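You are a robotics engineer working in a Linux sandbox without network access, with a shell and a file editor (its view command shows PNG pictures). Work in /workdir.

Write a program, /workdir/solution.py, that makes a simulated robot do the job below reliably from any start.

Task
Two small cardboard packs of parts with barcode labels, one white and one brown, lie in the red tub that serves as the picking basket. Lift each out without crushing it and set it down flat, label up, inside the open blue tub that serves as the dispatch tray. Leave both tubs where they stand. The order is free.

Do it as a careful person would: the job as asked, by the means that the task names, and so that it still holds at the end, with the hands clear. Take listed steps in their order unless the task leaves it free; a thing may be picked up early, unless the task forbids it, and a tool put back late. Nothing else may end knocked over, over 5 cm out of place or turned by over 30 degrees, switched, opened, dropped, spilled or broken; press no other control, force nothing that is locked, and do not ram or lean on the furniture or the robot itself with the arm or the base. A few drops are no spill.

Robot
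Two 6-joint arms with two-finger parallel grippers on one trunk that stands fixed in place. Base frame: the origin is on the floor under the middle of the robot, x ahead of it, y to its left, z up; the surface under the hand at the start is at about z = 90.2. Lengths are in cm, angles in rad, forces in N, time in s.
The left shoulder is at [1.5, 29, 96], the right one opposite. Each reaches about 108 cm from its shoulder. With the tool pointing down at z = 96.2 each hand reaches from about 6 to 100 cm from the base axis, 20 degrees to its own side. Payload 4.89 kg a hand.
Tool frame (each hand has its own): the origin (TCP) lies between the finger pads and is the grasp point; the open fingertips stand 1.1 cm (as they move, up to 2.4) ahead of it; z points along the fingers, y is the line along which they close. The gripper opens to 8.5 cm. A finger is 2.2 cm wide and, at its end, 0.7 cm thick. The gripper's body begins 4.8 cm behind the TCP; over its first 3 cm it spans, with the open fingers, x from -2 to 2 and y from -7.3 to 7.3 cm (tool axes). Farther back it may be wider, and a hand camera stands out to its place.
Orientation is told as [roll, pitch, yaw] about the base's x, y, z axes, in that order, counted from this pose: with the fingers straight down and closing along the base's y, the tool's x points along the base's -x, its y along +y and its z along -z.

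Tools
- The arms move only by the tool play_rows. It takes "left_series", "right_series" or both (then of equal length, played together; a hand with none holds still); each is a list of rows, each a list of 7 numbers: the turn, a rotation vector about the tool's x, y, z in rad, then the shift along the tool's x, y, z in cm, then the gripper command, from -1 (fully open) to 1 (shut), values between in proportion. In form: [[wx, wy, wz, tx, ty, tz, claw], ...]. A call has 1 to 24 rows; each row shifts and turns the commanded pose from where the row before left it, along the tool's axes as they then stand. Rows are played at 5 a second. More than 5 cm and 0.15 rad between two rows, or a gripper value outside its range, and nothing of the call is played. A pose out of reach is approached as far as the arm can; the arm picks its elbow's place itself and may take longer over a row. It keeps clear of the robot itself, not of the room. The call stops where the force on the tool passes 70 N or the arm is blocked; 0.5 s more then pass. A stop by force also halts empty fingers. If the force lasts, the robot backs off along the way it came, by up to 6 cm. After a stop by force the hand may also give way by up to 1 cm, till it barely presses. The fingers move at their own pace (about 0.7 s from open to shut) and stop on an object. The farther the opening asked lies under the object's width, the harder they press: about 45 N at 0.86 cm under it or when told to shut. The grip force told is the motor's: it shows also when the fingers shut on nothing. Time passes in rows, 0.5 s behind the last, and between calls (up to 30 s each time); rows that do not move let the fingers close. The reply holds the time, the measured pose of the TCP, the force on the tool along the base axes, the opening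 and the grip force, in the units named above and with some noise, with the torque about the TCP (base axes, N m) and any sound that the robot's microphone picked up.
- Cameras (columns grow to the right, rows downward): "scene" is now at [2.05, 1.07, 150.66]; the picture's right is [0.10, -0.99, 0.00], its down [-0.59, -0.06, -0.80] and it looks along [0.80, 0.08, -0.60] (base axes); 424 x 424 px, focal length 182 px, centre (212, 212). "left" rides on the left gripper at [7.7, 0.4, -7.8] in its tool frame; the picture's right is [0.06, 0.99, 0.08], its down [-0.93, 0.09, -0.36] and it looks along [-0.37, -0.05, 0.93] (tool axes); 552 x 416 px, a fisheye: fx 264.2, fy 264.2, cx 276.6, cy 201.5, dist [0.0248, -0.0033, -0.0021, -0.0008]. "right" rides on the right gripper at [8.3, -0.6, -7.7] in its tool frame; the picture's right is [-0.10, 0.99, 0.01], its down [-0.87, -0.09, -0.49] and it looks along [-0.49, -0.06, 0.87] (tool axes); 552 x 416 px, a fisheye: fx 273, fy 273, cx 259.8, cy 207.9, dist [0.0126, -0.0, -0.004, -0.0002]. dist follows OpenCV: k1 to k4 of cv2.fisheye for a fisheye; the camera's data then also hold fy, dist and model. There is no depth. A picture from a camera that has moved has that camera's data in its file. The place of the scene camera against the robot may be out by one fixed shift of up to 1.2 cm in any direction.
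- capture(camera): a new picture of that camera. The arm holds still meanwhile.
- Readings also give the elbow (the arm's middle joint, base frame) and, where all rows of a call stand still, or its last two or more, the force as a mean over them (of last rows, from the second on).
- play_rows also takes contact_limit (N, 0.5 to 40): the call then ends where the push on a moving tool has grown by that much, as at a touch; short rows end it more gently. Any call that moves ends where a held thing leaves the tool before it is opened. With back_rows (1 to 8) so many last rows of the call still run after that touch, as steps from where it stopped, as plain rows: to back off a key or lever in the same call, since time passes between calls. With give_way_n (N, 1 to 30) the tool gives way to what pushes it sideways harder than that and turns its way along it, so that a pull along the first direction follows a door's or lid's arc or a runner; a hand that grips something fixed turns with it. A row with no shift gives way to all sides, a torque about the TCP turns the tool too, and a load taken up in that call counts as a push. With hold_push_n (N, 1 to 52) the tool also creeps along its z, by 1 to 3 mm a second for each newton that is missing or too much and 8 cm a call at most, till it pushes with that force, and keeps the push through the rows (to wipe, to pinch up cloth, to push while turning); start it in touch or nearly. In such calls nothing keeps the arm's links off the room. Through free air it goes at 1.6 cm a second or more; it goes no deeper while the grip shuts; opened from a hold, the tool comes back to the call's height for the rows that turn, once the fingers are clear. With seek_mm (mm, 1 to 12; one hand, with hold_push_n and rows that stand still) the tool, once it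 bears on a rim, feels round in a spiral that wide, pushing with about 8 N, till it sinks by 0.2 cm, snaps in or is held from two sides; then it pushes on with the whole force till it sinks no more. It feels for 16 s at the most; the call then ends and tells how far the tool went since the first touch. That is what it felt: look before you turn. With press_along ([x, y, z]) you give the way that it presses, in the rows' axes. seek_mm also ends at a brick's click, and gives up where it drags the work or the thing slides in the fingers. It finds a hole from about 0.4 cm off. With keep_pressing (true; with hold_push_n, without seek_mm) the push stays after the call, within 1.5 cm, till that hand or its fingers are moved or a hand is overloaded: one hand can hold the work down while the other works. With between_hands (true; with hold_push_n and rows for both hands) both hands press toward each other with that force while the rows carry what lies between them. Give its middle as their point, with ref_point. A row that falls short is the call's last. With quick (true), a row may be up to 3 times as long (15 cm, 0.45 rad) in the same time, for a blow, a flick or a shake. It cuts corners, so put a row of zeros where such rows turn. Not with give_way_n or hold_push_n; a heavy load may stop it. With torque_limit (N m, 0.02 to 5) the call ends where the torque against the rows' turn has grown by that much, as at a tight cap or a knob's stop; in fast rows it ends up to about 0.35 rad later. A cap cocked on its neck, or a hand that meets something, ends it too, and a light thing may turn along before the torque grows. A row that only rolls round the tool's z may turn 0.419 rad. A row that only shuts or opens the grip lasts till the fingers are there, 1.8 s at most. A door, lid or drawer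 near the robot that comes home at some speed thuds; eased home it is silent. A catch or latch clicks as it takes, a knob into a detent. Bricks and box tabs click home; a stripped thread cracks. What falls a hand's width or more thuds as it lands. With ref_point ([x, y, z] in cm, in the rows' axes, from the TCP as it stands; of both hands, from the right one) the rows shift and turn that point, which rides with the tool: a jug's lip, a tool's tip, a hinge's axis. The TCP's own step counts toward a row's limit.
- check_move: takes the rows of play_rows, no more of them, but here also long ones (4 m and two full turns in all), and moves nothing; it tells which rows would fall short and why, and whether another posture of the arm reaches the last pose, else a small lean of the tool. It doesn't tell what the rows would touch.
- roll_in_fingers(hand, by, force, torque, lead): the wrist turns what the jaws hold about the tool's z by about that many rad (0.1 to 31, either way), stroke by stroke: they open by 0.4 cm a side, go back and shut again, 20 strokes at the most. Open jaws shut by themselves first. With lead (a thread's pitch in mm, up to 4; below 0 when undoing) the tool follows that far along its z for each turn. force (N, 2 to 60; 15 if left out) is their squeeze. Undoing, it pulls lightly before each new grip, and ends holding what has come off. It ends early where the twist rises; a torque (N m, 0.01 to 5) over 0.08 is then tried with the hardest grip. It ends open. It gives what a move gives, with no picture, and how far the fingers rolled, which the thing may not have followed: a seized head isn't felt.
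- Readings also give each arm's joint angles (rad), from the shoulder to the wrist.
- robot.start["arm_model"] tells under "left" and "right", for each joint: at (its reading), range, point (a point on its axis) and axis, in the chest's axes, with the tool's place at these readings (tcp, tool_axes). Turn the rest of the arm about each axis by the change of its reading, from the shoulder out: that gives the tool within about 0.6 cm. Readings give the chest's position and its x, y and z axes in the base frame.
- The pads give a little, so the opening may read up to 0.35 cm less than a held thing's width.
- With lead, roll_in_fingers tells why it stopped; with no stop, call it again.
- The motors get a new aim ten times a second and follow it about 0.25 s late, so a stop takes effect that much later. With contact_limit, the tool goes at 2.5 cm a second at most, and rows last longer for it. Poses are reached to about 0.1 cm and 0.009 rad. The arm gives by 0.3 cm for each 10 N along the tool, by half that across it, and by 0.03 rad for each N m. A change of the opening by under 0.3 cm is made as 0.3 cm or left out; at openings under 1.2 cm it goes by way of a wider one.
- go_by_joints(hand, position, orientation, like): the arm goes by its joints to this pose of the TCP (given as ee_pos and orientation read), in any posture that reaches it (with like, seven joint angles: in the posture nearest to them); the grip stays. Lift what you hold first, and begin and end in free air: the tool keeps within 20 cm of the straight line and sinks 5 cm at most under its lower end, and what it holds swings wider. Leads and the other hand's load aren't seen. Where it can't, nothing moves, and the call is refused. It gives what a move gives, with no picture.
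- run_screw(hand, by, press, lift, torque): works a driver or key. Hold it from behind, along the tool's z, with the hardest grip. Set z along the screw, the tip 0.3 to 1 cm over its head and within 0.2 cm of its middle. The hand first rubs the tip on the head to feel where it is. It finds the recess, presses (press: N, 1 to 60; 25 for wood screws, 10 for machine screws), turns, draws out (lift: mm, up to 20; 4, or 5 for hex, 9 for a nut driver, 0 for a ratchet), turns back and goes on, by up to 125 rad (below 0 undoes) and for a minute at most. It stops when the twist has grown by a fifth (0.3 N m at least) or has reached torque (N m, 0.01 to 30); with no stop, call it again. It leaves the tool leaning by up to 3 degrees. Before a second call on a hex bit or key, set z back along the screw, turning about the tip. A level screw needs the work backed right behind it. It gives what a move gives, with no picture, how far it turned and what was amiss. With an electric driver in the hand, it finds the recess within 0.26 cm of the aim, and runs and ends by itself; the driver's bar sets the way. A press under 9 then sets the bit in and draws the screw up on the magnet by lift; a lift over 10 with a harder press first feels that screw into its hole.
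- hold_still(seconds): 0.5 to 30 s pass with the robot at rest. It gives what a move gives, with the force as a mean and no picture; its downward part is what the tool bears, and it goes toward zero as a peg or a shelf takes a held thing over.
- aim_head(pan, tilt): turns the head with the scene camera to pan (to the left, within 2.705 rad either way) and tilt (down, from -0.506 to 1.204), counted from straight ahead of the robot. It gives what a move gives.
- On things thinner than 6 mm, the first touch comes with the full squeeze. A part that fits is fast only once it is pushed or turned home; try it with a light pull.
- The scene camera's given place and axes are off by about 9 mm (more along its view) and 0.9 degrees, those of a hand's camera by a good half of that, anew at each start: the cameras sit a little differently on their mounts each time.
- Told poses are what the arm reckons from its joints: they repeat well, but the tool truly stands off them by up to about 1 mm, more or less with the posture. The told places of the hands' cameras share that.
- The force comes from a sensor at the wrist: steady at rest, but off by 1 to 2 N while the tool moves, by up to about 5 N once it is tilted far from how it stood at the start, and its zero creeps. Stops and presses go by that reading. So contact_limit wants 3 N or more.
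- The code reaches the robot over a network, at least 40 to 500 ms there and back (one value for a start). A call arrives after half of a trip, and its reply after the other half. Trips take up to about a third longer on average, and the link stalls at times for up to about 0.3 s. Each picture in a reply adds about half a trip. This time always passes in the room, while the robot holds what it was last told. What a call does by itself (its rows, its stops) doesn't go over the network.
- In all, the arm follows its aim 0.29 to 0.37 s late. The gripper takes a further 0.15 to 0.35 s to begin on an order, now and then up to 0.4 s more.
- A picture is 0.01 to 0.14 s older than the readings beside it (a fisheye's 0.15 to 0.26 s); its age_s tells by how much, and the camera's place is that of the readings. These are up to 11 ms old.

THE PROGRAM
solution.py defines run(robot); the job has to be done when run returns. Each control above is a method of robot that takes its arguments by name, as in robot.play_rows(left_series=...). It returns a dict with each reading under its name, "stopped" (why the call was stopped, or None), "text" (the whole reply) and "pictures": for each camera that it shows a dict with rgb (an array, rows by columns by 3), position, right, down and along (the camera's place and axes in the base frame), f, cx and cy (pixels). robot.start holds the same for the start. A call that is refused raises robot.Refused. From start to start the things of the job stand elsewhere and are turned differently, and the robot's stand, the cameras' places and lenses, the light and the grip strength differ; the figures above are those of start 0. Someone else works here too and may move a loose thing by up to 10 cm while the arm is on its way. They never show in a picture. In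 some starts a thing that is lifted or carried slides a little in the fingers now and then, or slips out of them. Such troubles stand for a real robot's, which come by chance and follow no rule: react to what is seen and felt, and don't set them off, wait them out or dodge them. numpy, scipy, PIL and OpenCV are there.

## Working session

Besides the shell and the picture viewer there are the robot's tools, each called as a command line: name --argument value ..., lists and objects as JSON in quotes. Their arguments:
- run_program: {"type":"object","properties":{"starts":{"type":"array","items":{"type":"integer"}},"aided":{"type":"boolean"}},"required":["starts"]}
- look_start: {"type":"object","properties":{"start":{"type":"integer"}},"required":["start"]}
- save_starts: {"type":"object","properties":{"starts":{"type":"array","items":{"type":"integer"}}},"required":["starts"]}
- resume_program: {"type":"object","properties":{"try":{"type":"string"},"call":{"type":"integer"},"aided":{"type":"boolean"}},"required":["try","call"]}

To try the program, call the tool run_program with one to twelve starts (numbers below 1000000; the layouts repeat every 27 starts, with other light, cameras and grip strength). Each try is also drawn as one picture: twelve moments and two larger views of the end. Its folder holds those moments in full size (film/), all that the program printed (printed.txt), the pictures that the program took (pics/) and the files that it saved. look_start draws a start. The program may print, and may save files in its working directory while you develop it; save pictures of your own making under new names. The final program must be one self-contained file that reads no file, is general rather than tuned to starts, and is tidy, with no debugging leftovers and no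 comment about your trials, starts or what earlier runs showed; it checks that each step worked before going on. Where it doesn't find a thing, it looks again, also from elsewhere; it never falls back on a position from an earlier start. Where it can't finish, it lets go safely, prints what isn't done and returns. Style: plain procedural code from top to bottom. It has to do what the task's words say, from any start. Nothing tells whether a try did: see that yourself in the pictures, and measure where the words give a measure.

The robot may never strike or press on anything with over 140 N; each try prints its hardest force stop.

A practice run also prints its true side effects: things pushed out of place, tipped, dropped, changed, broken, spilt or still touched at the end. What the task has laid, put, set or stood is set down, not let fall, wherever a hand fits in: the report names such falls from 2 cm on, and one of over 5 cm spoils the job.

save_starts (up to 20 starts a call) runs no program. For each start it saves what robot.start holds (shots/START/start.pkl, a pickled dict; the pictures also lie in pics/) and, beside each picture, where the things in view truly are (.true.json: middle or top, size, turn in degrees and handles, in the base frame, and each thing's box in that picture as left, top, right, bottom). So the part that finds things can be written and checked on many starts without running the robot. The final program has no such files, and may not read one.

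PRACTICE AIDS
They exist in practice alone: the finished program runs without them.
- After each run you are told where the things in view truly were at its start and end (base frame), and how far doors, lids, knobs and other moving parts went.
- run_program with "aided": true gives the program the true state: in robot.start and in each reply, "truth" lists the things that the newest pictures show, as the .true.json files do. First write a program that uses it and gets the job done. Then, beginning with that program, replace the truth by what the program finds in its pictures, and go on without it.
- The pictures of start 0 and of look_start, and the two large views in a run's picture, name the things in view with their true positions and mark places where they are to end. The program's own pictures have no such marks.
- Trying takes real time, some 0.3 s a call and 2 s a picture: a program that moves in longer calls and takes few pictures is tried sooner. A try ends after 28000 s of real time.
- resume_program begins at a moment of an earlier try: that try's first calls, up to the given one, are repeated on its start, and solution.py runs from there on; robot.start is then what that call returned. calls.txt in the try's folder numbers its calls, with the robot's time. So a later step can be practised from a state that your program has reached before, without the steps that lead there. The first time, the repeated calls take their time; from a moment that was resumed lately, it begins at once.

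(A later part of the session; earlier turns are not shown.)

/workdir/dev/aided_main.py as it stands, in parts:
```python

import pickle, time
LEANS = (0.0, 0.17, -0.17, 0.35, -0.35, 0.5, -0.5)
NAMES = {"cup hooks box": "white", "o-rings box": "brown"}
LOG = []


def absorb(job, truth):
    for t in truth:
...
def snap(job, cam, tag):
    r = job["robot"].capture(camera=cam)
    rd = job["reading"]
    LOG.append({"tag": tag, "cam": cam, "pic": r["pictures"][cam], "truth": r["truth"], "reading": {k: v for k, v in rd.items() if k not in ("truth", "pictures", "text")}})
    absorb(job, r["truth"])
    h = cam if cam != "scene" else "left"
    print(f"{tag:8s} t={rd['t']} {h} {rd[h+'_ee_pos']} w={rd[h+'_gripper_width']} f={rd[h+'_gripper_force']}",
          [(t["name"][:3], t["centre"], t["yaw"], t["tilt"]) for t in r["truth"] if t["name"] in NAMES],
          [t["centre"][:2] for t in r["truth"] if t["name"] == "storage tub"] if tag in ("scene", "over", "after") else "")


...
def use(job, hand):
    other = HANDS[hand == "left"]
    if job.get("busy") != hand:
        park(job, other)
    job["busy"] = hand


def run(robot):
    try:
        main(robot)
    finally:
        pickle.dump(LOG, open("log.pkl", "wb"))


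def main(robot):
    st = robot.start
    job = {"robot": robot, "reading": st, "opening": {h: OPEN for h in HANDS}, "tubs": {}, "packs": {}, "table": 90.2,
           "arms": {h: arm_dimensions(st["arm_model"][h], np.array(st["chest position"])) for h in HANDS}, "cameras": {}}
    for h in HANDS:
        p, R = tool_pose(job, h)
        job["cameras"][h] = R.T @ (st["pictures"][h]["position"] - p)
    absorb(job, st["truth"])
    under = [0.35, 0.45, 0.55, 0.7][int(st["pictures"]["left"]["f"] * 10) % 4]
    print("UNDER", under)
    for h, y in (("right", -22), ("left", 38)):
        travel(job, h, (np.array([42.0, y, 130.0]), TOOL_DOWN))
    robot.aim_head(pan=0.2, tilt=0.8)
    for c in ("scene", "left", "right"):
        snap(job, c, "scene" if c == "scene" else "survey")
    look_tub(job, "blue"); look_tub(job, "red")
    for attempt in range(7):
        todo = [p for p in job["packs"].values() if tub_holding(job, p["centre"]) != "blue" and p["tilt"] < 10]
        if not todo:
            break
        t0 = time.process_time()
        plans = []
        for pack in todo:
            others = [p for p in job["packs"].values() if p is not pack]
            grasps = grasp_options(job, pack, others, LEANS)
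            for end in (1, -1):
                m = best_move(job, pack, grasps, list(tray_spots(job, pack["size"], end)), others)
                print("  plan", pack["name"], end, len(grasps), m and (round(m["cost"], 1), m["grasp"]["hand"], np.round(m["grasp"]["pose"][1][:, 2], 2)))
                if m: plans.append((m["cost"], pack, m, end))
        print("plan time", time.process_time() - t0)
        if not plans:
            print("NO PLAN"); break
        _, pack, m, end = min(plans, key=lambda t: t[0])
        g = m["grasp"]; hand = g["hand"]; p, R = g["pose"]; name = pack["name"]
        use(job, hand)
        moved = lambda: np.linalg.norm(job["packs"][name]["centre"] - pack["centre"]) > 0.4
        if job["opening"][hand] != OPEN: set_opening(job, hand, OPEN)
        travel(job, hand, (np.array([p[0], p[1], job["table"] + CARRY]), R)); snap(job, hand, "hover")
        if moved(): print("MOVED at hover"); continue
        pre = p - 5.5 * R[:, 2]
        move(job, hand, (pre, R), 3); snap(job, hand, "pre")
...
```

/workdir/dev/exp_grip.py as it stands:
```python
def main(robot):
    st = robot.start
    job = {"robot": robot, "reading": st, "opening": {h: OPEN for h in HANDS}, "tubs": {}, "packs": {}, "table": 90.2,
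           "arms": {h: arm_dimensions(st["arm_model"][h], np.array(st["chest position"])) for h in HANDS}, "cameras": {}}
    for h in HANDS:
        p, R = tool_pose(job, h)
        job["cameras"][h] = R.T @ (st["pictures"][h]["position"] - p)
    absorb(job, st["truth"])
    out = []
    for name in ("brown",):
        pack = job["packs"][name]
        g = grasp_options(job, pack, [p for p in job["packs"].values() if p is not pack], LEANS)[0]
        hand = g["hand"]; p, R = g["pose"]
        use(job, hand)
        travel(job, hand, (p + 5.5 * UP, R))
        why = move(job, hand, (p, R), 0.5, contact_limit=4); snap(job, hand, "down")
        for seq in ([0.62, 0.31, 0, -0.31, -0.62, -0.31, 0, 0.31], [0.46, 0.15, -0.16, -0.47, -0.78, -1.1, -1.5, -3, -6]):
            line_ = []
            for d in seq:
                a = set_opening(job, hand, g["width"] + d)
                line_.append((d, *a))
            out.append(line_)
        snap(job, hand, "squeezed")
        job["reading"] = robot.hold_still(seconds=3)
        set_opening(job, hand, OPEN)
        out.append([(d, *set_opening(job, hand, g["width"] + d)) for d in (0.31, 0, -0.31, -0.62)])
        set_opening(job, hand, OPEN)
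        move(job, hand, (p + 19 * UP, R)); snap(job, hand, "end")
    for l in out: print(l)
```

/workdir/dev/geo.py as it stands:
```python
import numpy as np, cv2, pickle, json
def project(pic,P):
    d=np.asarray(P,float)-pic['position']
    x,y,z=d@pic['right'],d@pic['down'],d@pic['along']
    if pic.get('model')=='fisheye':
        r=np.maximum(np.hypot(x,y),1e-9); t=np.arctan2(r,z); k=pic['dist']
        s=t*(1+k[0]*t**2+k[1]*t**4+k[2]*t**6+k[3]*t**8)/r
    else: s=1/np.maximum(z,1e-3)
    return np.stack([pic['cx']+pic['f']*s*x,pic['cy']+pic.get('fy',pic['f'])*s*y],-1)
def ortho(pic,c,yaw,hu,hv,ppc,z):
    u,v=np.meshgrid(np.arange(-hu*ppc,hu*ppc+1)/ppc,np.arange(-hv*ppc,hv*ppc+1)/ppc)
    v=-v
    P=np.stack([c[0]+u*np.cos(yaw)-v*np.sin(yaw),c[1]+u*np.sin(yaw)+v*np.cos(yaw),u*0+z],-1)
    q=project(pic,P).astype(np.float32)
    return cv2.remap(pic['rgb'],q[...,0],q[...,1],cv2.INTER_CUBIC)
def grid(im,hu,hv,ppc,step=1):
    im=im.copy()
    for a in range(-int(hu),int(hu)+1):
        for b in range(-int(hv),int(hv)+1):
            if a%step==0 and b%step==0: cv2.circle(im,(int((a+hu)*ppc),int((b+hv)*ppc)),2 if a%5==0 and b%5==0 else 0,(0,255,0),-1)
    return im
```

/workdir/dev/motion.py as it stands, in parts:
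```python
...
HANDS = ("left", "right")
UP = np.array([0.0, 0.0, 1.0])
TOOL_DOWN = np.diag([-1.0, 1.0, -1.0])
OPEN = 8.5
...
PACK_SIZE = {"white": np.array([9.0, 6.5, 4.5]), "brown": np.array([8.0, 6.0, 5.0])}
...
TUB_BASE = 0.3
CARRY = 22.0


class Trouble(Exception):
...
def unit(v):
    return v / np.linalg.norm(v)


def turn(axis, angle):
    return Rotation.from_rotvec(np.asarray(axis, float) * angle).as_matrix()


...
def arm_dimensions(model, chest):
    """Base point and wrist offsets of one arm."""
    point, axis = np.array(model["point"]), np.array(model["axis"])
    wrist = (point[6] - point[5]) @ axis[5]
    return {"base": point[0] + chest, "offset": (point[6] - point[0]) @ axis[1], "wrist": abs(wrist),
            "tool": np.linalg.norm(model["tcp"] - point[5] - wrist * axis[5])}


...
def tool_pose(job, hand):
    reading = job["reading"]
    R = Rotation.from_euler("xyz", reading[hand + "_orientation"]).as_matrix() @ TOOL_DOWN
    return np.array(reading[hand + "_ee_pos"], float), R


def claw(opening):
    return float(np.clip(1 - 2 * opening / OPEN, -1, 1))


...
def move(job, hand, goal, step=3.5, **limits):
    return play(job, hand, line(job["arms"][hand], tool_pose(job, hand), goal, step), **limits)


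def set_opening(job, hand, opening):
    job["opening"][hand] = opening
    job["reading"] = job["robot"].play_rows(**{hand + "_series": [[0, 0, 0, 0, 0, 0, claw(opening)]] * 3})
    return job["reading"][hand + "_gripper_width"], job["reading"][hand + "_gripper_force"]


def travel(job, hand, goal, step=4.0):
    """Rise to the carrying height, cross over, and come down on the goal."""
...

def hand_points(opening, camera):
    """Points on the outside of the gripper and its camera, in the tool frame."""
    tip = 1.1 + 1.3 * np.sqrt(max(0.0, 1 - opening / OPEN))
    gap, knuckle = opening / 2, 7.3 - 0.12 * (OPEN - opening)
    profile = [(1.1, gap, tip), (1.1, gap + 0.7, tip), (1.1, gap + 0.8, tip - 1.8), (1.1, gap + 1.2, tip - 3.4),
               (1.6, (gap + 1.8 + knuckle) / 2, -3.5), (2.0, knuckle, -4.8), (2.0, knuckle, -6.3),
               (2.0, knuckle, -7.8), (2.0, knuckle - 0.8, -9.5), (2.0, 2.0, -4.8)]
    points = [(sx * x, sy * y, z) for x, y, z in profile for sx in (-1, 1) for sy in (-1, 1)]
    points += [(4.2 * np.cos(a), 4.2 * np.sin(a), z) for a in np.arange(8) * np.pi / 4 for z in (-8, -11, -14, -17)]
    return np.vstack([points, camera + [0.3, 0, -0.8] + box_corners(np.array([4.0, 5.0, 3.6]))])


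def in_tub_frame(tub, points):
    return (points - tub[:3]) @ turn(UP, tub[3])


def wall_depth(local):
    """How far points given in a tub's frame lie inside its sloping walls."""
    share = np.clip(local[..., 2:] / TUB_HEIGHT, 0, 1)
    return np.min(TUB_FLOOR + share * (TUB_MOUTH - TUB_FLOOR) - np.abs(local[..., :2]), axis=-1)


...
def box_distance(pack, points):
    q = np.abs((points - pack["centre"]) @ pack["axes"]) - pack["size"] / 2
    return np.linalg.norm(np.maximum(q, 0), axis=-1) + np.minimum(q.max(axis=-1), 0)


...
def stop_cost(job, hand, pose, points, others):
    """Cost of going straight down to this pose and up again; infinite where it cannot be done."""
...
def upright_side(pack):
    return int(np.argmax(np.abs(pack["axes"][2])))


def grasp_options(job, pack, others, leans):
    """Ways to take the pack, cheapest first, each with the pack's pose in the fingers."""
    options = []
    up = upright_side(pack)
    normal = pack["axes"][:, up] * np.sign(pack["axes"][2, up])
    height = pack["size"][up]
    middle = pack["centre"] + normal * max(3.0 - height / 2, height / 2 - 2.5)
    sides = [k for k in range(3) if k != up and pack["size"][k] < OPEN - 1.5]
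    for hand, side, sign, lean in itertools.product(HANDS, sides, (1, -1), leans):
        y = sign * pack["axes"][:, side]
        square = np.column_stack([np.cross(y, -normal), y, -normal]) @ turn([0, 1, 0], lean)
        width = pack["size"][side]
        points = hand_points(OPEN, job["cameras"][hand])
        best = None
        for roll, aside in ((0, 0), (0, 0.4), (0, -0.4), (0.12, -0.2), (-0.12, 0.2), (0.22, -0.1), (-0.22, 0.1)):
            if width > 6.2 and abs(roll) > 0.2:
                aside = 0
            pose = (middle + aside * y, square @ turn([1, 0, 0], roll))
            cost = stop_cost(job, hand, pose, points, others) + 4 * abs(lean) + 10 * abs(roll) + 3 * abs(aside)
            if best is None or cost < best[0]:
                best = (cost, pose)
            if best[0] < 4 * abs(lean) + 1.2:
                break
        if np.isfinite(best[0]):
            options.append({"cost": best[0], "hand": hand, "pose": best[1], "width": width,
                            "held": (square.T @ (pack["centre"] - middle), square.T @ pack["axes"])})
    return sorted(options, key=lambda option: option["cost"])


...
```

View /workdir/pics/a.png

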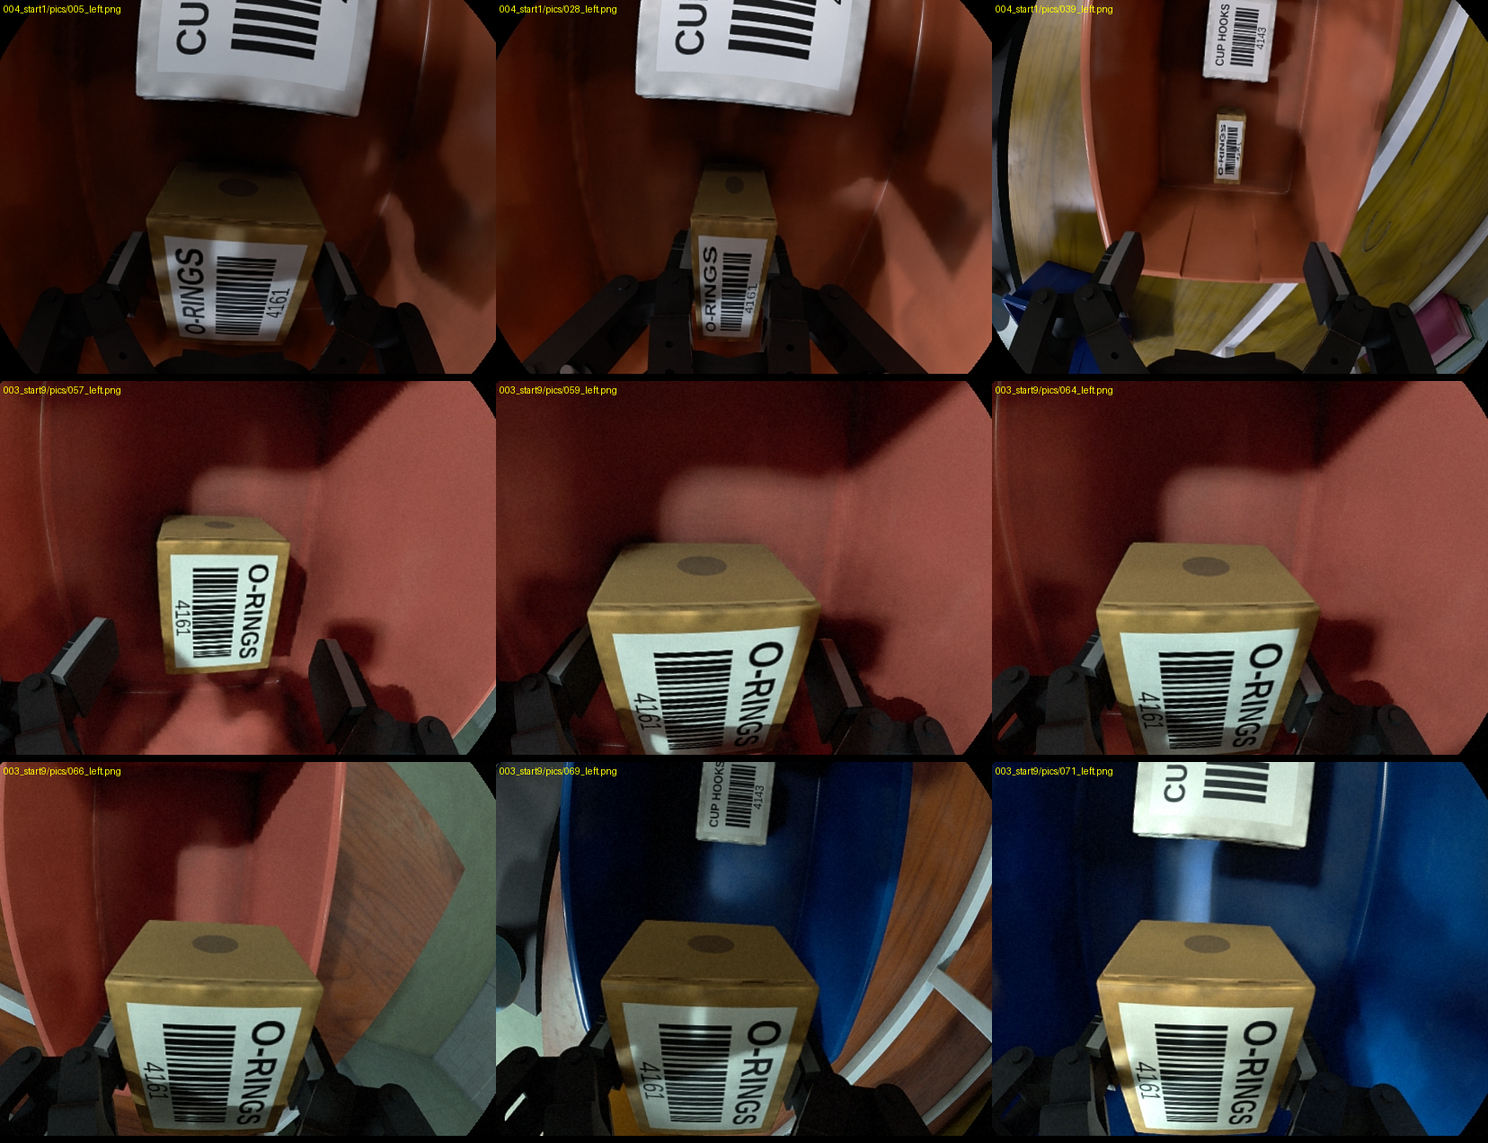

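```bash
cd /workdir; python3 - <<'EOF'
s=open('dev/exp_grip.py').read()
a=s.index("        for seq in"); b=s.index("        set_opening(job, hand, OPEN)\n        move")
s=s[:a]+'''        def sq(d):
            job["opening"][hand] = g["width"] + d
            r = job["reading"] = robot.play_rows(**{hand + "_series": [[0, 0, 0, 0, 0, 0, claw(g["width"] + d)]] * 5})
            return d, r[hand + "_gripper_width"], r[hand + "_gripper_force"]
        for d in (-0.1, -0.15, -0.2, -0.2, -0.25, -0.3, -0.2, -0.35, -0.4, -0.2, -0.5, -0.2):
            sq(0.45); a = sq(d)
            move(job, hand, (p + 1.0 * UP, R), 0.5)
            r = job["reading"] = robot.hold_still(seconds=0.5)
            out.append((a, r[hand + "_gripper_width"], r[hand + "_gripper_force"], r[hand + "_mean force"][2]))
            move(job, hand, (p, R), 0.5)
'''+s[b:]
s=s.replace('for name in ("brown",):','for name in (("brown","white")[st["pictures"]["left"]["f"]*10%2>0.5],):').replace("    for l in out","    print(name)\n    for l in out")
open('dev/exp_grip2.py','w').write(s)
EOF
cat dev/motion.py dev/aided_main.py dev/exp_grip2.py > solution.py
```

```text
(no output)
```

run_program --starts '[1,3,6,7,10]' --aided true

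```text
start 1: the program ran to its end; ended at 107 s after 67 calls; force stops 0; side effects: box hooks broken; picture: runs/005_start1/film.png
truly, at the start (base frame, cm): o-rings box middle [64.8, 42.1, 93.0], turned 112.0 degrees; tub blue top [52.5, -6.5, 90.5], turned 105.0 degrees; cup hooks box middle [60.4, 53.3, 92.7], turned 112.0 degrees; storage tub middle [52.3, -6.0, 97.2], turned 105.0 degrees; storage tub middle [62.4, 48.1, 97.2], turned 112.0 degrees
truly, at the end (base frame, cm): o-rings box middle [64.8, 42.1, 93.0], turned 112.0 degrees; cup hooks box middle [60.4, 53.3, 92.7], turned 112.0 degrees; storage tub middle [62.4, 48.1, 97.2], turned 112.0 degrees; kraft paper roll middle [56.2, -64.0, 102.2], turned 94.0 degrees; twine length middle [89.0, 66.3, 90.4]; twine offcut middle [94.4, 38.5, 90.4]
down     t=12.1 left [60.44, 53.31, 93.51] w=8.51 f=0.0 [('o-r', [64.8, 42.1, 93.0], 112.0, 0), ('cup', [60.4, 53.3, 92.7], 112.0, 0)] 
end      t=106.9 left [60.37, 53.2, 112.44] w=8.51 f=0.0 [('o-r', [64.8, 42.1, 93.0], 112.0, 0), ('cup', [60.4, 53.3, 92.7], 112.0, 0)] 
white
((-0.1, 6.49, 1.2), 6.45, 1.4, -1.28)
((-0.15, 6.45, 2.6), 6.45, 2.3, -1.47)
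((-0.2, 6.4, 3.4), 6.4, 2.6, -1.82)
((-0.2, 6.4, 4.5), 6.4, 3.5, -2.21)
((-0.25, 6.4, 4.3), 6.4, 3.9, -1.72)
((-0.3, 6.36, 7.1), 6.36, 6.7, -2.05)
((-0.2, 6.4, 3.2), 6.36, 1.8, 0.04)
((-0.35, 6.27, 4.9), 6.27, 4.4, -1.92)
((-0.4, 6.16, 2.4), 6.16, 2.3, -1.81)
((-0.2, 6.36, 0.1), 6.36, 0.0, -0.36)
((-0.5, 6.01, 0.0), 6.01, 0.1, -0.16)
((-0.2, 6.31, 0.2), 6.31, 0.1, -0.49)

start 3: the program ran to its end; ended at 122 s after 68 calls; force stops 0; side effects: none; picture: runs/005_start3/film.png
truly, at the start (base frame, cm): o-rings box middle [51.3, -4.9, 92.0], turned 100.0 degrees; cup hooks box middle [49.2, 6.9, 91.8], turned 100.0 degrees; storage tub middle [50.2, 1.5, 96.3], turned 100.0 degrees; storage tub middle [41.8, 65.7, 96.3], turned 156.0 degrees
truly, at the end (base frame, cm): o-rings box middle [51.3, -4.9, 92.0], turned 100.0 degrees; cup hooks box middle [49.2, 6.9, 91.8], turned 100.0 degrees; storage tub middle [50.2, 1.5, 96.3], turned 100.0 degrees; kraft paper roll middle [63.5, -49.2, 101.2], turned 122.0 degrees
down     t=14.4 left [49.19, 6.91, 92.5] w=8.51 f=0.0 [('o-r', [51.3, -4.9, 92.0], 100.0, 0), ('cup', [49.2, 6.9, 91.8], 100.0, 0)] 
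end      t=121.7 left [49.14, 6.95, 111.59] w=8.51 f=0.1 [('o-r', [51.3, -4.9, 92.0], 100.0, 0), ('cup', [49.2, 6.9, 91.8], 100.0, 0)] 
white
((-0.1, 6.5, 1.7), 6.42, 1.3, -1.96)
((-0.15, 6.42, 4.0), 6.42, 3.9, -1.71)
((-0.2, 6.38, 4.9), 6.38, 4.2, -1.99)
((-0.2, 6.38, 5.6), 6.38, 4.9, -1.86)
((-0.25, 6.38, 5.7), 6.38, 5.5, -2.12)
((-0.3, 6.35, 9.1), 6.35, 9.0, -2.2)
((-0.2, 6.38, 3.7), 6.42, 4.6, 4.2)
((-0.35, 6.35, 8.4), 6.35, 7.0, -1.58)
((-0.4, 6.31, 9.6), 6.31, 9.3, -1.69)
((-0.2, 6.38, 4.1), 6.38, 4.0, -2.14)
((-0.5, 6.19, 10.6), 6.19, 10.2, -1.9)
((-0.2, 6.35, 0.0), 6.35, 0.5, -0.52)

start 6: the program ran to its end; ended at 158 s after 67 calls; force stops 0; side effects: none; picture: runs/005_start6/film.png
truly, at the start (base frame, cm): o-rings box middle [47.6, -31.6, 92.3], turned 78.0 degrees; tub blue top [48.2, 8.7, 89.8], turned 21.0 degrees; cup hooks box middle [50.0, -19.9, 92.1], turned 78.0 degrees; storage tub middle [48.7, 8.9, 96.6], turned 21.0 degrees; storage tub middle [48.9, -25.3, 96.6], turned 78.0 degrees; kraft paper roll middle [52.7, -78.6, 101.5], turned 131.0 degrees
truly, at the end (base frame, cm): o-rings box middle [47.5, -31.6, 92.3], turned 78.0 degrees; tub blue top [48.2, 8.7, 89.8], turned 21.0 degrees; cup hooks box middle [53.0, -22.5, 92.1], turned 62.0 degrees; storage tub middle [48.8, -25.3, 96.6], turned 78.0 degrees; storage tub middle [48.7, 8.9, 96.6], turned 21.0 degrees; kraft paper roll middle [52.7, -78.6, 101.5], turned 131.0 degrees
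down     t=9.0 left [50.0, -19.91, 95.37] w=8.51 f=0.3 [('o-r', [47.6, -31.6, 92.3], 78.0, 0), ('cup', [51.8, -22.3, 92.1], 79.0, 0)] 
end      t=157.8 left [50.4, -20.03, 110.28] w=8.51 f=0.1 [('o-r', [47.5, -31.6, 92.3], 78.0, 0), ('cup', [53.0, -22.5, 92.1], 62.0, 0)] 
white
((-0.1, 6.44, 3.9), 6.63, 6.2, 10.01)
((-0.15, 6.59, 2.7), 6.59, 2.9, 3.5)
((-0.2, 6.52, 3.5), 6.48, 0.6, 3.74)
((-0.2, 6.55, 2.6), 6.55, 1.2, 4.38)
((-0.25, 6.52, 3.2), 6.44, 0.5, 3.53)
((-0.3, 6.44, 2.2), 6.4, 0.7, 3.88)
((-0.2, 6.55, 1.8), 6.55, 0.8, 4.54)
((-0.35, 6.4, 3.1), 6.37, 0.5, 3.71)
((-0.4, 6.33, 2.6), 6.29, 0.5, 2.9)
((-0.2, 6.55, 1.2), 6.55, 1.0, 4.18)
((-0.5, 6.19, 2.6), 6.12, 0.6, 3.12)
((-0.2, 6.52, 2.9), 6.48, 1.2, 3.36)

start 7: the program ran to its end; ended at 174 s after 67 calls; force stops 0; side effects: none; picture: runs/005_start7/film.png
truly, at the start (base frame, cm): o-rings box middle [58.6, -21.0, 93.7], turned 78.0 degrees; tub blue top [48.9, 41.3, 91.2], turned -43.0 degrees; cup hooks box middle [61.0, -9.2, 93.4], turned 78.0 degrees; storage tub middle [49.3, 41.0, 97.9], turned -43.0 degrees; storage tub middle [59.9, -14.6, 97.9], turned 78.0 degrees
truly, at the end (base frame, cm): o-rings box middle [62.8, -20.2, 93.7], turned 81.0 degrees; tub blue top [48.9, 41.3, 91.2], turned -43.0 degrees; cup hooks box middle [61.0, -9.2, 93.4], turned 78.0 degrees; storage tub middle [59.9, -14.6, 97.9], turned 78.0 degrees; storage tub middle [49.3, 41.0, 97.9], turned -43.0 degrees
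down     t=10.0 right [58.71, -21.0, 97.25] w=8.53 f=0.4 [('o-r', [61.4, -19.9, 93.7], 78.0, 0), ('cup', [61.0, -9.2, 93.4], 78.0, 0)] 
end      t=173.7 right [59.11, -21.18, 111.88] w=8.53 f=0.0 [('o-r', [62.8, -20.2, 93.7], 81.0, 0), ('cup', [61.0, -9.2, 93.4], 78.0, 0)] 
brown
((-0.1, 6.12, 3.6), 6.34, 5.3, 8.45)
((-0.15, 6.26, 3.0), 6.26, 3.0, 2.79)
((-0.2, 6.23, 2.8), 6.19, 1.4, 4.56)
((-0.2, 6.19, 2.0), 6.12, 0.4, 4.32)
((-0.25, 6.19, 1.9), 6.16, 1.5, 4.81)
((-0.3, 6.12, 1.8), 6.05, 0.0, 3.57)
((-0.2, 6.26, 1.9), 6.23, 0.5, 4.04)
((-0.35, 6.12, 2.5), 6.05, 0.8, 3.5)
((-0.4, 6.05, 2.7), 5.98, 0.8, 4.58)
((-0.2, 6.19, 1.4), 6.16, 1.0, 4.32)
((-0.5, 5.9, 3.2), 5.87, 1.3, 4.09)
((-0.2, 6.19, 1.2), 6.16, 1.6, 3.88)

start 10: the program ran to its end; ended at 131 s after 67 calls; force stops 0; side effects: none; picture: runs/005_start10/film.png
truly, at the start (base frame, cm): o-rings box middle [50.3, -22.7, 93.5], turned 103.0 degrees; tub blue top [58.3, 48.3, 91.0], turned 107.0 degrees; cup hooks box middle [47.6, -11.0, 93.3], turned 103.0 degrees; storage tub middle [58.2, 48.8, 97.8], turned 107.0 degrees; storage tub middle [48.9, -16.3, 97.8], turned 103.0 degrees
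truly, at the end (base frame, cm): o-rings box middle [50.3, -22.6, 93.5], turned 103.0 degrees; cup hooks box middle [47.6, -11.0, 93.3], turned 103.0 degrees; storage tub middle [48.9, -16.3, 97.8], turned 103.0 degrees; kraft paper roll middle [49.7, -75.9, 102.7], turned 45.0 degrees
down     t=12.0 left [50.31, -22.72, 93.99] w=8.51 f=0.0 [('o-r', [50.3, -22.7, 93.5], 103.0, 0), ('cup', [47.6, -11.0, 93.3], 103.0, 0)] 
end      t=130.7 left [50.37, -22.71, 112.99] w=8.47 f=0.1 [('o-r', [50.3, -22.6, 93.5], 103.0, 0), ('cup', [47.6, -11.0, 93.3], 103.0, 0)] 
brown
((-0.1, 6.01, 2.6), 6.01, 2.2, -1.03)
((-0.15, 5.96, 4.3), 5.96, 4.3, -1.05)
((-0.2, 5.96, 4.9), 5.96, 4.9, -1.24)
((-0.2, 5.96, 5.4), 5.96, 5.6, -0.89)
((-0.25, 5.96, 8.8), 5.96, 8.9, -1.28)
((-0.3, 5.92, 10.6), 5.92, 10.2, -1.48)
((-0.2, 5.96, 7.3), 5.96, 6.7, -1.1)
((-0.35, 5.96, 9.8), 5.96, 9.8, -0.52)
((-0.4, 5.92, 14.1), 5.92, 14.4, -1.08)
((-0.2, 5.81, 0.2), 5.81, 0.1, -0.57)
((-0.5, 5.72, 10.6), 5.72, 10.2, -1.15)
((-0.2, 5.81, 0.4), 5.81, 0.7, -0.7)
```

```bash
cd /workdir; cat > dev/exp_drag.py <<'EOF'

def main(robot):
    st = robot.start
    job = {"robot": robot, "reading": st, "opening": {h: OPEN for h in HANDS}, "tubs": {}, "packs": {}, "table": 90.2,
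           "arms": {h: arm_dimensions(st["arm_model"][h], np.array(st["chest position"])) for h in HANDS}, "cameras": {}}
    for h in HANDS:
        p, R = tool_pose(job, h)
        job["cameras"][h] = R.T @ (st["pictures"][h]["position"] - p)
    absorb(job, st["truth"])
    tub = job["tubs"]["red"]
    hand = min(HANDS, key=lambda h: np.linalg.norm(tub[:2] - job["arms"][h]["base"][:2]))
    use(job, hand); out = []
    v = turn(UP, tub[3])[:, 1]
    if v[0] < 0: v = -v
    R = turn(UP, np.arctan2(v[1], v[0])) @ TOOL_DOWN
    set_opening(job, hand, 3.5)
    for name, push in (("white", 3.0), ("brown", 5.0)):
        for k in range(3):
            c = job["packs"][name]["centre"]; top = c + UP * PACK_SIZE[name][2] / 2
            travel(job, hand, (top + 4 * UP, R)) if k == 0 else move(job, hand, (top + 4 * UP, R))
            job["reading"] = robot.hold_still(seconds=1.5)
            snap(job, hand, "pre")
            if np.linalg.norm(job["packs"][name]["centre"] - c) < 0.3: break
        why = move(job, hand, (top + 1.0 * UP, R), 0.15, contact_limit=3)
        p = tool_pose(job, hand)[0]
        d = 2.5 * v if (c - tub[:3]) @ v < 1.5 else -2.5 * v
        why2 = move(job, hand, (p + d, R), 0.2, hold_push_n=push)
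        F = job["reading"][hand + "_contact_force"]; p2 = tool_pose(job, hand)[0]
        move(job, hand, (p2 + 3 * UP, R), 1)
        snap(job, hand, "dragged")
        out.append((name, push, round(p[2] - top[2], 2), np.round(p2 - p, 2).tolist(), np.round(job["packs"][name]["centre"] - c, 2).tolist(), F, bool(why), why2))
    travel(job, hand, (tub[:3] + 28 * UP, R)); snap(job, hand, "after")
    print(tub)
    for l in out: print(l)
EOF
cat dev/motion.py dev/aided_main.py dev/exp_drag.py | sed 's/^    print(f"{tag:8s}/    if tag=="after": print(f"{tag:8s}/' > solution.py
```

```text
(no output)
```

run_program --starts '[1,3,4,7,11,12]' --aided true

```text
start 1: the program ran to its end; ended at 35 s after 18 calls; force stops 0; side effects: none; picture: runs/006_start1/film.png
truly, at the start (base frame, cm): o-rings box middle [64.8, 42.1, 93.0], turned 112.0 degrees; tub blue top [52.5, -6.5, 90.5], turned 105.0 degrees; cup hooks box middle [60.4, 53.3, 92.7], turned 112.0 degrees; storage tub middle [52.3, -6.0, 97.2], turned 105.0 degrees; storage tub middle [62.4, 48.1, 97.2], turned 112.0 degrees
truly, at the end (base frame, cm): o-rings box middle [67.0, 43.0, 93.0], turned 111.0 degrees; cup hooks box middle [62.6, 54.1, 92.7], turned 111.0 degrees; storage tub middle [62.4, 48.1, 97.2], turned 112.0 degrees; kraft paper roll middle [56.2, -64.0, 102.2], turned 94.0 degrees; twine length middle [89.0, 66.3, 90.4]; twine offcut middle [94.4, 38.5, 90.4]
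after    t=34.9 left [62.68, 47.67, 118.21] w=3.56 f=0.0 [('o-r', [67.0, 43.0, 93.0], 111.0, 0), ('cup', [62.6, 54.1, 92.7], 111.0, 0)] [[62.4, 48.1]]
[62.5873033  47.63640807 90.2         1.95476876]
('white', 3.0, np.float64(2.34), [2.28, 0.85, -0.04], [2.2, 0.8, 0.0], [-0.5, -0.9, 2.5], True, None)
('brown', 5.0, np.float64(2.26), [2.22, 0.9, -0.04], [2.2, 0.9, 0.0], [-2.0, -0.3, 5.5], True, None)

start 3: the program ran to its end; ended at 39 s after 18 calls; force stops 0; side effects: none; picture: runs/006_start3/film.png
truly, at the start (base frame, cm): o-rings box middle [51.3, -4.9, 92.0], turned 100.0 degrees; cup hooks box middle [49.2, 6.9, 91.8], turned 100.0 degrees; storage tub middle [50.2, 1.5, 96.3], turned 100.0 degrees; storage tub middle [41.8, 65.7, 96.3], turned 156.0 degrees
truly, at the end (base frame, cm): o-rings box middle [53.6, -4.5, 92.0], turned 100.0 degrees; cup hooks box middle [51.5, 7.3, 91.8], turned 100.0 degrees; storage tub middle [50.2, 1.5, 96.3], turned 100.0 degrees; kraft paper roll middle [63.5, -49.2, 101.2], turned 122.0 degrees
after    t=38.4 left [50.35, 1.0, 117.2] w=3.57 f=0.0 [('o-r', [53.6, -4.5, 92.0], 100.0, 0), ('cup', [51.5, 7.3, 91.8], 100.0, 0)] [[50.2, 1.5]]
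[50.28682409  1.00759612 89.2         1.74532925]
('white', 3.0, np.float64(2.23), [2.45, 0.41, 0.0], [2.3, 0.4, 0.0], [-1.2, -0.2, 2.7], True, None)
('brown', 5.0, np.float64(2.3), [2.25, 0.4, -0.05], [2.3, 0.4, 0.0], [-1.8, -0.1, 4.8], True, None)

start 4: the program ran to its end; ended at 32 s after 18 calls; force stops 0; side effects: none; picture: runs/006_start4/film.png
truly, at the start (base frame, cm): o-rings box middle [61.0, -22.9, 93.1], turned 104.0 degrees; tub blue top [53.2, 42.8, 90.6], turned 124.0 degrees; cup hooks box middle [58.2, -11.2, 92.9], turned 104.0 degrees; storage tub middle [52.9, 43.2, 97.4], turned 124.0 degrees; storage tub middle [59.5, -16.5, 97.4], turned 104.0 degrees
truly, at the end (base frame, cm): o-rings box middle [63.9, -22.2, 93.1], turned 103.0 degrees; tub blue top [53.2, 42.8, 90.6], turned 124.0 degrees; cup hooks box middle [58.9, -11.1, 92.9], turned 103.0 degrees; storage tub middle [60.1, -16.4, 97.4], turned 103.0 degrees; storage tub middle [52.9, 43.2, 97.4], turned 124.0 degrees
after    t=32.0 right [59.64, -17.05, 118.41] w=3.51 f=0.1 [('o-r', [63.9, -22.2, 93.1], 103.0, 0), ('cup', [58.9, -11.1, 92.9], 103.0, 0)] [[60.1, -16.4], [52.9, 43.2]]
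[ 59.62096095 -16.98514786  90.3          1.81514242]
('white', 3.0, np.float64(2.33), [2.37, 0.54, 0.01], [0.7, 0.1, 0.0], [-0.7, -0.6, 1.3], True, None)
('brown', 5.0, np.float64(2.39), [2.34, 0.58, -0.04], [2.3, 0.6, 0.0], [-2.6, -0.4, 5.4], True, None)

start 7: the program ran to its end; ended at 37 s after 21 calls; force stops 0; side effects: none; picture: runs/006_start7/film.png
truly, at the start (base frame, cm): o-rings box middle [58.6, -21.0, 93.7], turned 78.0 degrees; tub blue top [48.9, 41.3, 91.2], turned -43.0 degrees; cup hooks box middle [61.0, -9.2, 93.4], turned 78.0 degrees; storage tub middle [49.3, 41.0, 97.9], turned -43.0 degrees; storage tub middle [59.9, -14.6, 97.9], turned 78.0 degrees
truly, at the end (base frame, cm): o-rings box middle [60.9, -21.5, 93.7], turned 79.0 degrees; tub blue top [48.9, 41.3, 91.2], turned -43.0 degrees; cup hooks box middle [61.7, -10.6, 93.4], turned 80.0 degrees; storage tub middle [59.9, -14.6, 97.9], turned 78.0 degrees; storage tub middle [49.3, 41.0, 97.9], turned -43.0 degrees
after    t=37.2 right [59.68, -15.15, 118.88] w=3.49 f=0.0 [('o-r', [60.9, -21.5, 93.7], 79.0, 0), ('cup', [61.7, -10.6, 93.4], 80.0, 0)] [[59.9, -14.6], [49.3, 41.0]]
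[ 59.79604415 -15.0890738   90.9          1.36135682]
('white', 3.0, np.float64(2.35), [-2.29, 0.51, -0.01], [-1.7, 0.5, 0.0], [2.5, 0.2, 3.7], True, None)
('brown', 5.0, np.float64(2.31), [2.31, -0.51, -0.04], [2.3, -0.5, 0.0], [-2.9, 1.6, 6.8], True, None)

start 11: the program ran to its end; ended at 35 s after 18 calls; force stops 0; side effects: none; picture: runs/006_start11/film.png
truly, at the start (base frame, cm): o-rings box middle [50.8, 48.6, 92.6], turned -80.0 degrees; tub blue top [57.4, 2.9, 90.1], turned 88.0 degrees; cup hooks box middle [52.9, 36.8, 92.4], turned -80.0 degrees; storage tub middle [57.5, 3.4, 96.9], turned 88.0 degrees; storage tub middle [52.0, 42.2, 96.9], turned -80.0 degrees
truly, at the end (base frame, cm): o-rings box middle [50.0, 48.4, 92.6], turned -77.0 degrees; tub blue top [57.4, 2.9, 90.1], turned 88.0 degrees; cup hooks box middle [52.9, 36.8, 92.4], turned -77.0 degrees; storage tub middle [51.7, 42.1, 96.9], turned -77.0 degrees; kraft paper roll middle [64.7, -57.0, 101.8], turned 136.0 degrees
after    t=34.6 left [52.0, 42.73, 117.86] w=3.52 f=0.0 [('o-r', [50.0, 48.4, 92.6], -77.0, 0), ('cup', [52.9, 36.8, 92.4], -77.0, 0)] [[51.7, 42.1], [57.5, 3.4]]
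[51.91317591 42.69240388 89.8        -1.3962634 ]
('white', 3.0, np.float64(2.26), [2.34, 0.44, -0.03], [2.0, 0.3, 0.0], [-1.0, -0.5, 3.7], True, None)
('brown', 5.0, np.float64(2.3), [-2.44, -0.42, -0.06], [-2.4, -0.4, 0.0], [1.3, -0.1, 4.2], True, None)

start 12: the program ran to its end; ended at 39 s after 21 calls; force stops 0; side effects: none; picture: runs/006_start12/film.png
truly, at the start (base frame, cm): o-rings box middle [47.7, 25.0, 91.9], turned -78.0 degrees; tub blue top [57.1, -18.6, 89.4], turned 105.0 degrees; cup hooks box middle [50.3, 13.3, 91.7], turned -78.0 degrees; storage tub middle [57.0, -18.1, 96.2], turned 105.0 degrees; storage tub middle [49.1, 18.7, 96.2], turned -78.0 degrees; twine offcut middle [87.1, 30.2, 89.3]
truly, at the end (base frame, cm): o-rings box middle [50.1, 25.4, 91.9], turned -78.0 degrees; tub blue top [57.1, -18.6, 89.4], turned 105.0 degrees; cup hooks box middle [50.1, 15.0, 91.7], turned -78.0 degrees; storage tub middle [49.1, 18.7, 96.2], turned -78.0 degrees; storage tub middle [57.0, -18.1, 96.2], turned 105.0 degrees; kraft paper roll middle [61.5, -81.6, 101.1], turned 122.0 degrees
after    t=38.8 left [49.07, 19.25, 117.17] w=3.47 f=0.1 [('o-r', [50.1, 25.4, 91.9], -78.0, 0), ('cup', [50.1, 15.0, 91.7], -78.0, 0)] [[49.1, 18.7], [57.0, -18.1]]
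[48.99604415 19.1890738  89.1        -1.36135682]
('white', 3.0, np.float64(2.26), [-2.37, -0.49, 0.03], [-2.3, -0.5, 0.0], [2.0, -0.6, 3.7], True, None)
('brown', 5.0, np.float64(2.34), [2.36, 0.44, -0.03], [2.4, 0.4, 0.0], [-2.1, -0.6, 4.5], True, None)
```

```bash
cd /workdir; cat >> dev/geo.py <<'EOF'
import glob
def logs(pattern='runs/*/log.pkl'):
    for f in sorted(glob.glob('/workdir/'+pattern)):
        L=pickle.load(open(f,'rb'))
        if L and isinstance(L[0],dict): yield f.split('/')[-2],L
EOF
python3 - <<'EOF'
import sys; sys.path.insert(0,'/workdir/dev')
from geo import *
from PIL import Image
rows=[]
for name,L in logs('runs/003*/log.pkl'):
    if name[-1] not in '03569': continue
    row=[]
    for e in L[:3]:
        im=ortho(e['pic'],(55,15),-np.pi/2,75,35,1.8,104.3)
        f=cv2.GaussianBlur(im.astype(np.float32),(0,0),0.8); R,G,B=f[...,0],f[...,1],f[...,2]
        hue=np.degrees(np.arctan2(np.sqrt(3)*(G-B),2*R-G-B)); sat=(f.max(2)-f.min(2))/(f.max(2)+10)
        h=cv2.applyColorMap(np.clip((hue+10)*5,0,255).astype(np.uint8),cv2.COLORMAP_JET)[...,::-1]*(sat>0.2)[...,None]
        row+= [im,h.astype(np.uint8)]
    rows.append(np.hstack(row))
Image.fromarray(np.vstack(rows)).save('/workdir/pics/a.png')
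EOF
```

```text
(no output)
```

View /workdir/pics/a.png

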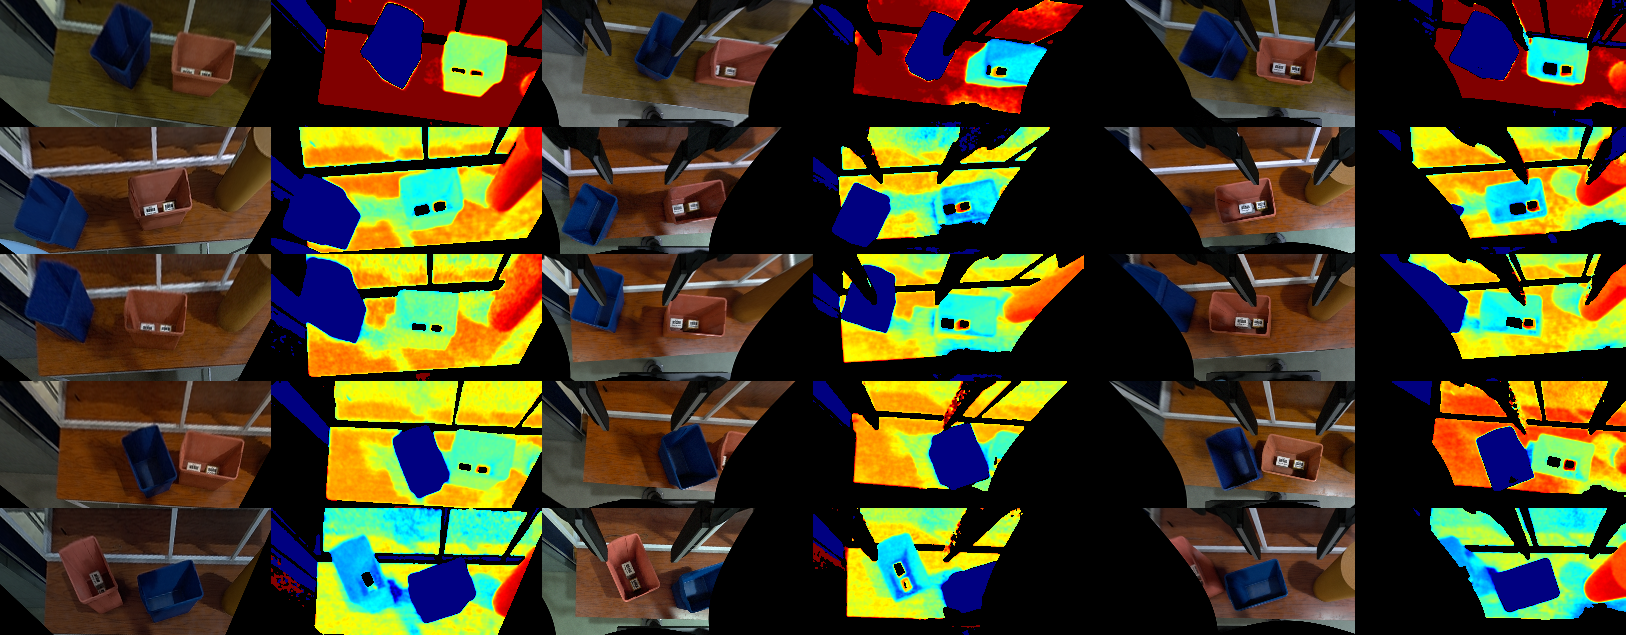

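```bash
cd /workdir; python3 - <<'EOF'
s=open('dev/motion.py').read()
s=s.replace("tip = 1.1 + 1.3 * np.sqrt(max(0.0, 1 - opening / OPEN))","tip = fingertip(opening)")
s=s.replace('''def hand_points(''','''def fingertip(opening):
    """How far the fingertips stand ahead of the TCP."""
    return 1.1 + 1.3 * np.sqrt(max(0.0, 1 - (opening / OPEN) ** 2))


def hand_points(''')
a=s.index("        best = None\n        for roll"); b=s.index("    return sorted(options")
s=s[:a]+'''        cost, aside = stop_cost(job, hand, (middle, square), points, others), 0.0
        if cost > 1.5:
            cost, aside = min([(cost, 0.0)] + [
                (stop_cost(job, hand, (middle + shift * y, square), points, others) + 1.5, shift) for shift in (0.4, -0.4)])
        if np.isfinite(cost):
            options.append({"cost": cost + 4 * abs(lean), "hand": hand, "pose": (middle + aside * y, square), "width": width,
                            "held": (square.T @ (pack["centre"] - middle), square.T @ pack["axes"])})
'''+s[b:]
s+='''

def pack_room(job, pack, others):
    """Least distance of a lying pack from the tubs' walls and the other packs."""
    grid = np.array(list(itertools.product((-0.5, 0.0, 0.5), repeat=3)))
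    points = pack["centre"] + (grid * pack["size"]) @ pack["axes"].T
    gaps = [box_distance(other, points).min() for other in others]
    for tub in job["tubs"].values():
        depth = wall_depth(in_tub_frame(tub, points))
        gaps.append(depth.min() if wall_depth(in_tub_frame(tub, pack["centre"])) > 0 else -depth.max() - 0.5)
    return min(gaps)


def plan_slide(job, pack, others):
    """A short slide by the pack's top to a place where the fingers fit round it, or None."""
    room = min(pack_room(job, pack, others), 0.3) - 0.1
    goals = []
    for length, angle in itertools.product((1.5, 3.0, 4.5, 6.5), np.arange(12) * np.pi / 6):
        shift = turn(UP, angle) @ pack["axes"][:, (upright_side(pack) + 1) % 3] * length
        way = [dict(pack, centre=pack["centre"] + s * shift) for s in (0.33, 0.67, 1.0)]
        if all(pack_room(job, stage, others) > room for stage in way):
            grasps = grasp_options(job, way[-1], others, (0.0, 0.3, -0.3))
            if grasps:
                goals.append((grasps[0]["cost"] + 0.25 * length, shift))
    up = upright_side(pack)
    top = pack["centre"] + UP * (pack["size"][up] / 2 + fingertip(SLIDE_OPENING))
    for _, shift in sorted(goals, key=lambda goal: goal[0])[:6]:
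        presses = []
        for hand, quarter, lead in itertools.product(HANDS, range(4), (0.0, 1.0)):
            y = turn(UP, quarter * np.pi / 2) @ pack["axes"][:, (up + 1) % 3]
            R = np.column_stack([np.cross(y, -UP), y, -UP])
            p = top + lead * unit(shift)
            points = hand_points(SLIDE_OPENING, job["cameras"][hand])
            cost = sum(stop_cost(job, hand, (q, R), points, others) for q in (p, p + shift))
            presses.append({"cost": cost + lead, "hand": hand, "pose": (p, R), "shift": shift})
        best = min(presses, key=lambda press: press["cost"])
        if np.isfinite(best["cost"]):
            return best
    return None
'''
s=s.replace("CARRY = 22.0\n","CARRY = 22.0\nSLIDE_OPENING = 3.0\n")
open('dev/motion.py','w').write(s)
s=open('dev/aided_main.py').read()
s=s.replace('''under = [0.35, 0.45, 0.55, 0.7][int(st["pictures"]["left"]["f"] * 10) % 4]''','under = 0.2')
s=s.replace('''        if not plans:
            print("NO PLAN"); break
''','''        if not plans or min(t[0] for t in plans) > 5:
            pack = todo[0]; others = [p for p in job["packs"].values() if p is not pack]
            t0 = time.process_time(); sl = plan_slide(job, pack, others)
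            SUM.append(("SLIDE", in_tub_frame(job["tubs"]["red"], pack["centre"]).round(1).tolist(), sl and sl["shift"].round(1).tolist(), round(time.process_time() - t0, 1)))
            if not sl: break
            hand = sl["hand"]; p, R = sl["pose"]; use(job, hand)
            travel(job, hand, (p + 14 * UP, R)); set_opening(job, hand, SLIDE_OPENING); move(job, hand, (p + 1.5 * UP, R)); snap(job, hand, "presl")
            move(job, hand, (p - 1.0 * UP, R), 0.15, contact_limit=3)
            q = tool_pose(job, hand)[0]
            move(job, hand, (q + sl["shift"], R), 0.25, hold_push_n=4)
            q = tool_pose(job, hand)[0]
            move(job, hand, (np.array([q[0], q[1], job["table"] + CARRY]), R), 2); set_opening(job, hand, OPEN); snap(job, hand, "hover")
            continue
''')
s=s.replace("for attempt in range(7)","for attempt in range(10)").replace("LOG = []","LOG = []\nSUM = []")
s=s.replace('''        pickle.dump(LOG, open("log.pkl", "wb"))''','''        pickle.dump(LOG, open("log.pkl", "wb"))
        open("detail.txt", "w").write("\\n".join(DETAIL))
        for l in SUM: _print(l)''')
s=s.replace("import pickle, time\n","import pickle, time\nDETAIL = []\n_print = print\ndef print(*a):\n    DETAIL.append(' '.join(map(str, a)))\n    if str(a[0])[:4] in ('LOST', 'GRIP', 'MOVE', 'PLAC', 'lost'): SUM.append(DETAIL[-1][:160 if str(a[0])[:4].lower() == 'lost' else 32])\n")
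s=s.replace('''def set_opening''','''def set_opening''')
open('dev/aided_main.py','w').write(s)
s=open('dev/motion.py').read().replace("claw(opening)]] * 3})","claw(opening)]] * 4})"); open('dev/motion.py','w').write(s)
EOF
cat dev/motion.py dev/aided_main.py > solution.py; python3 dev/plantest.py | tail -3
```

```text
(no output)
```

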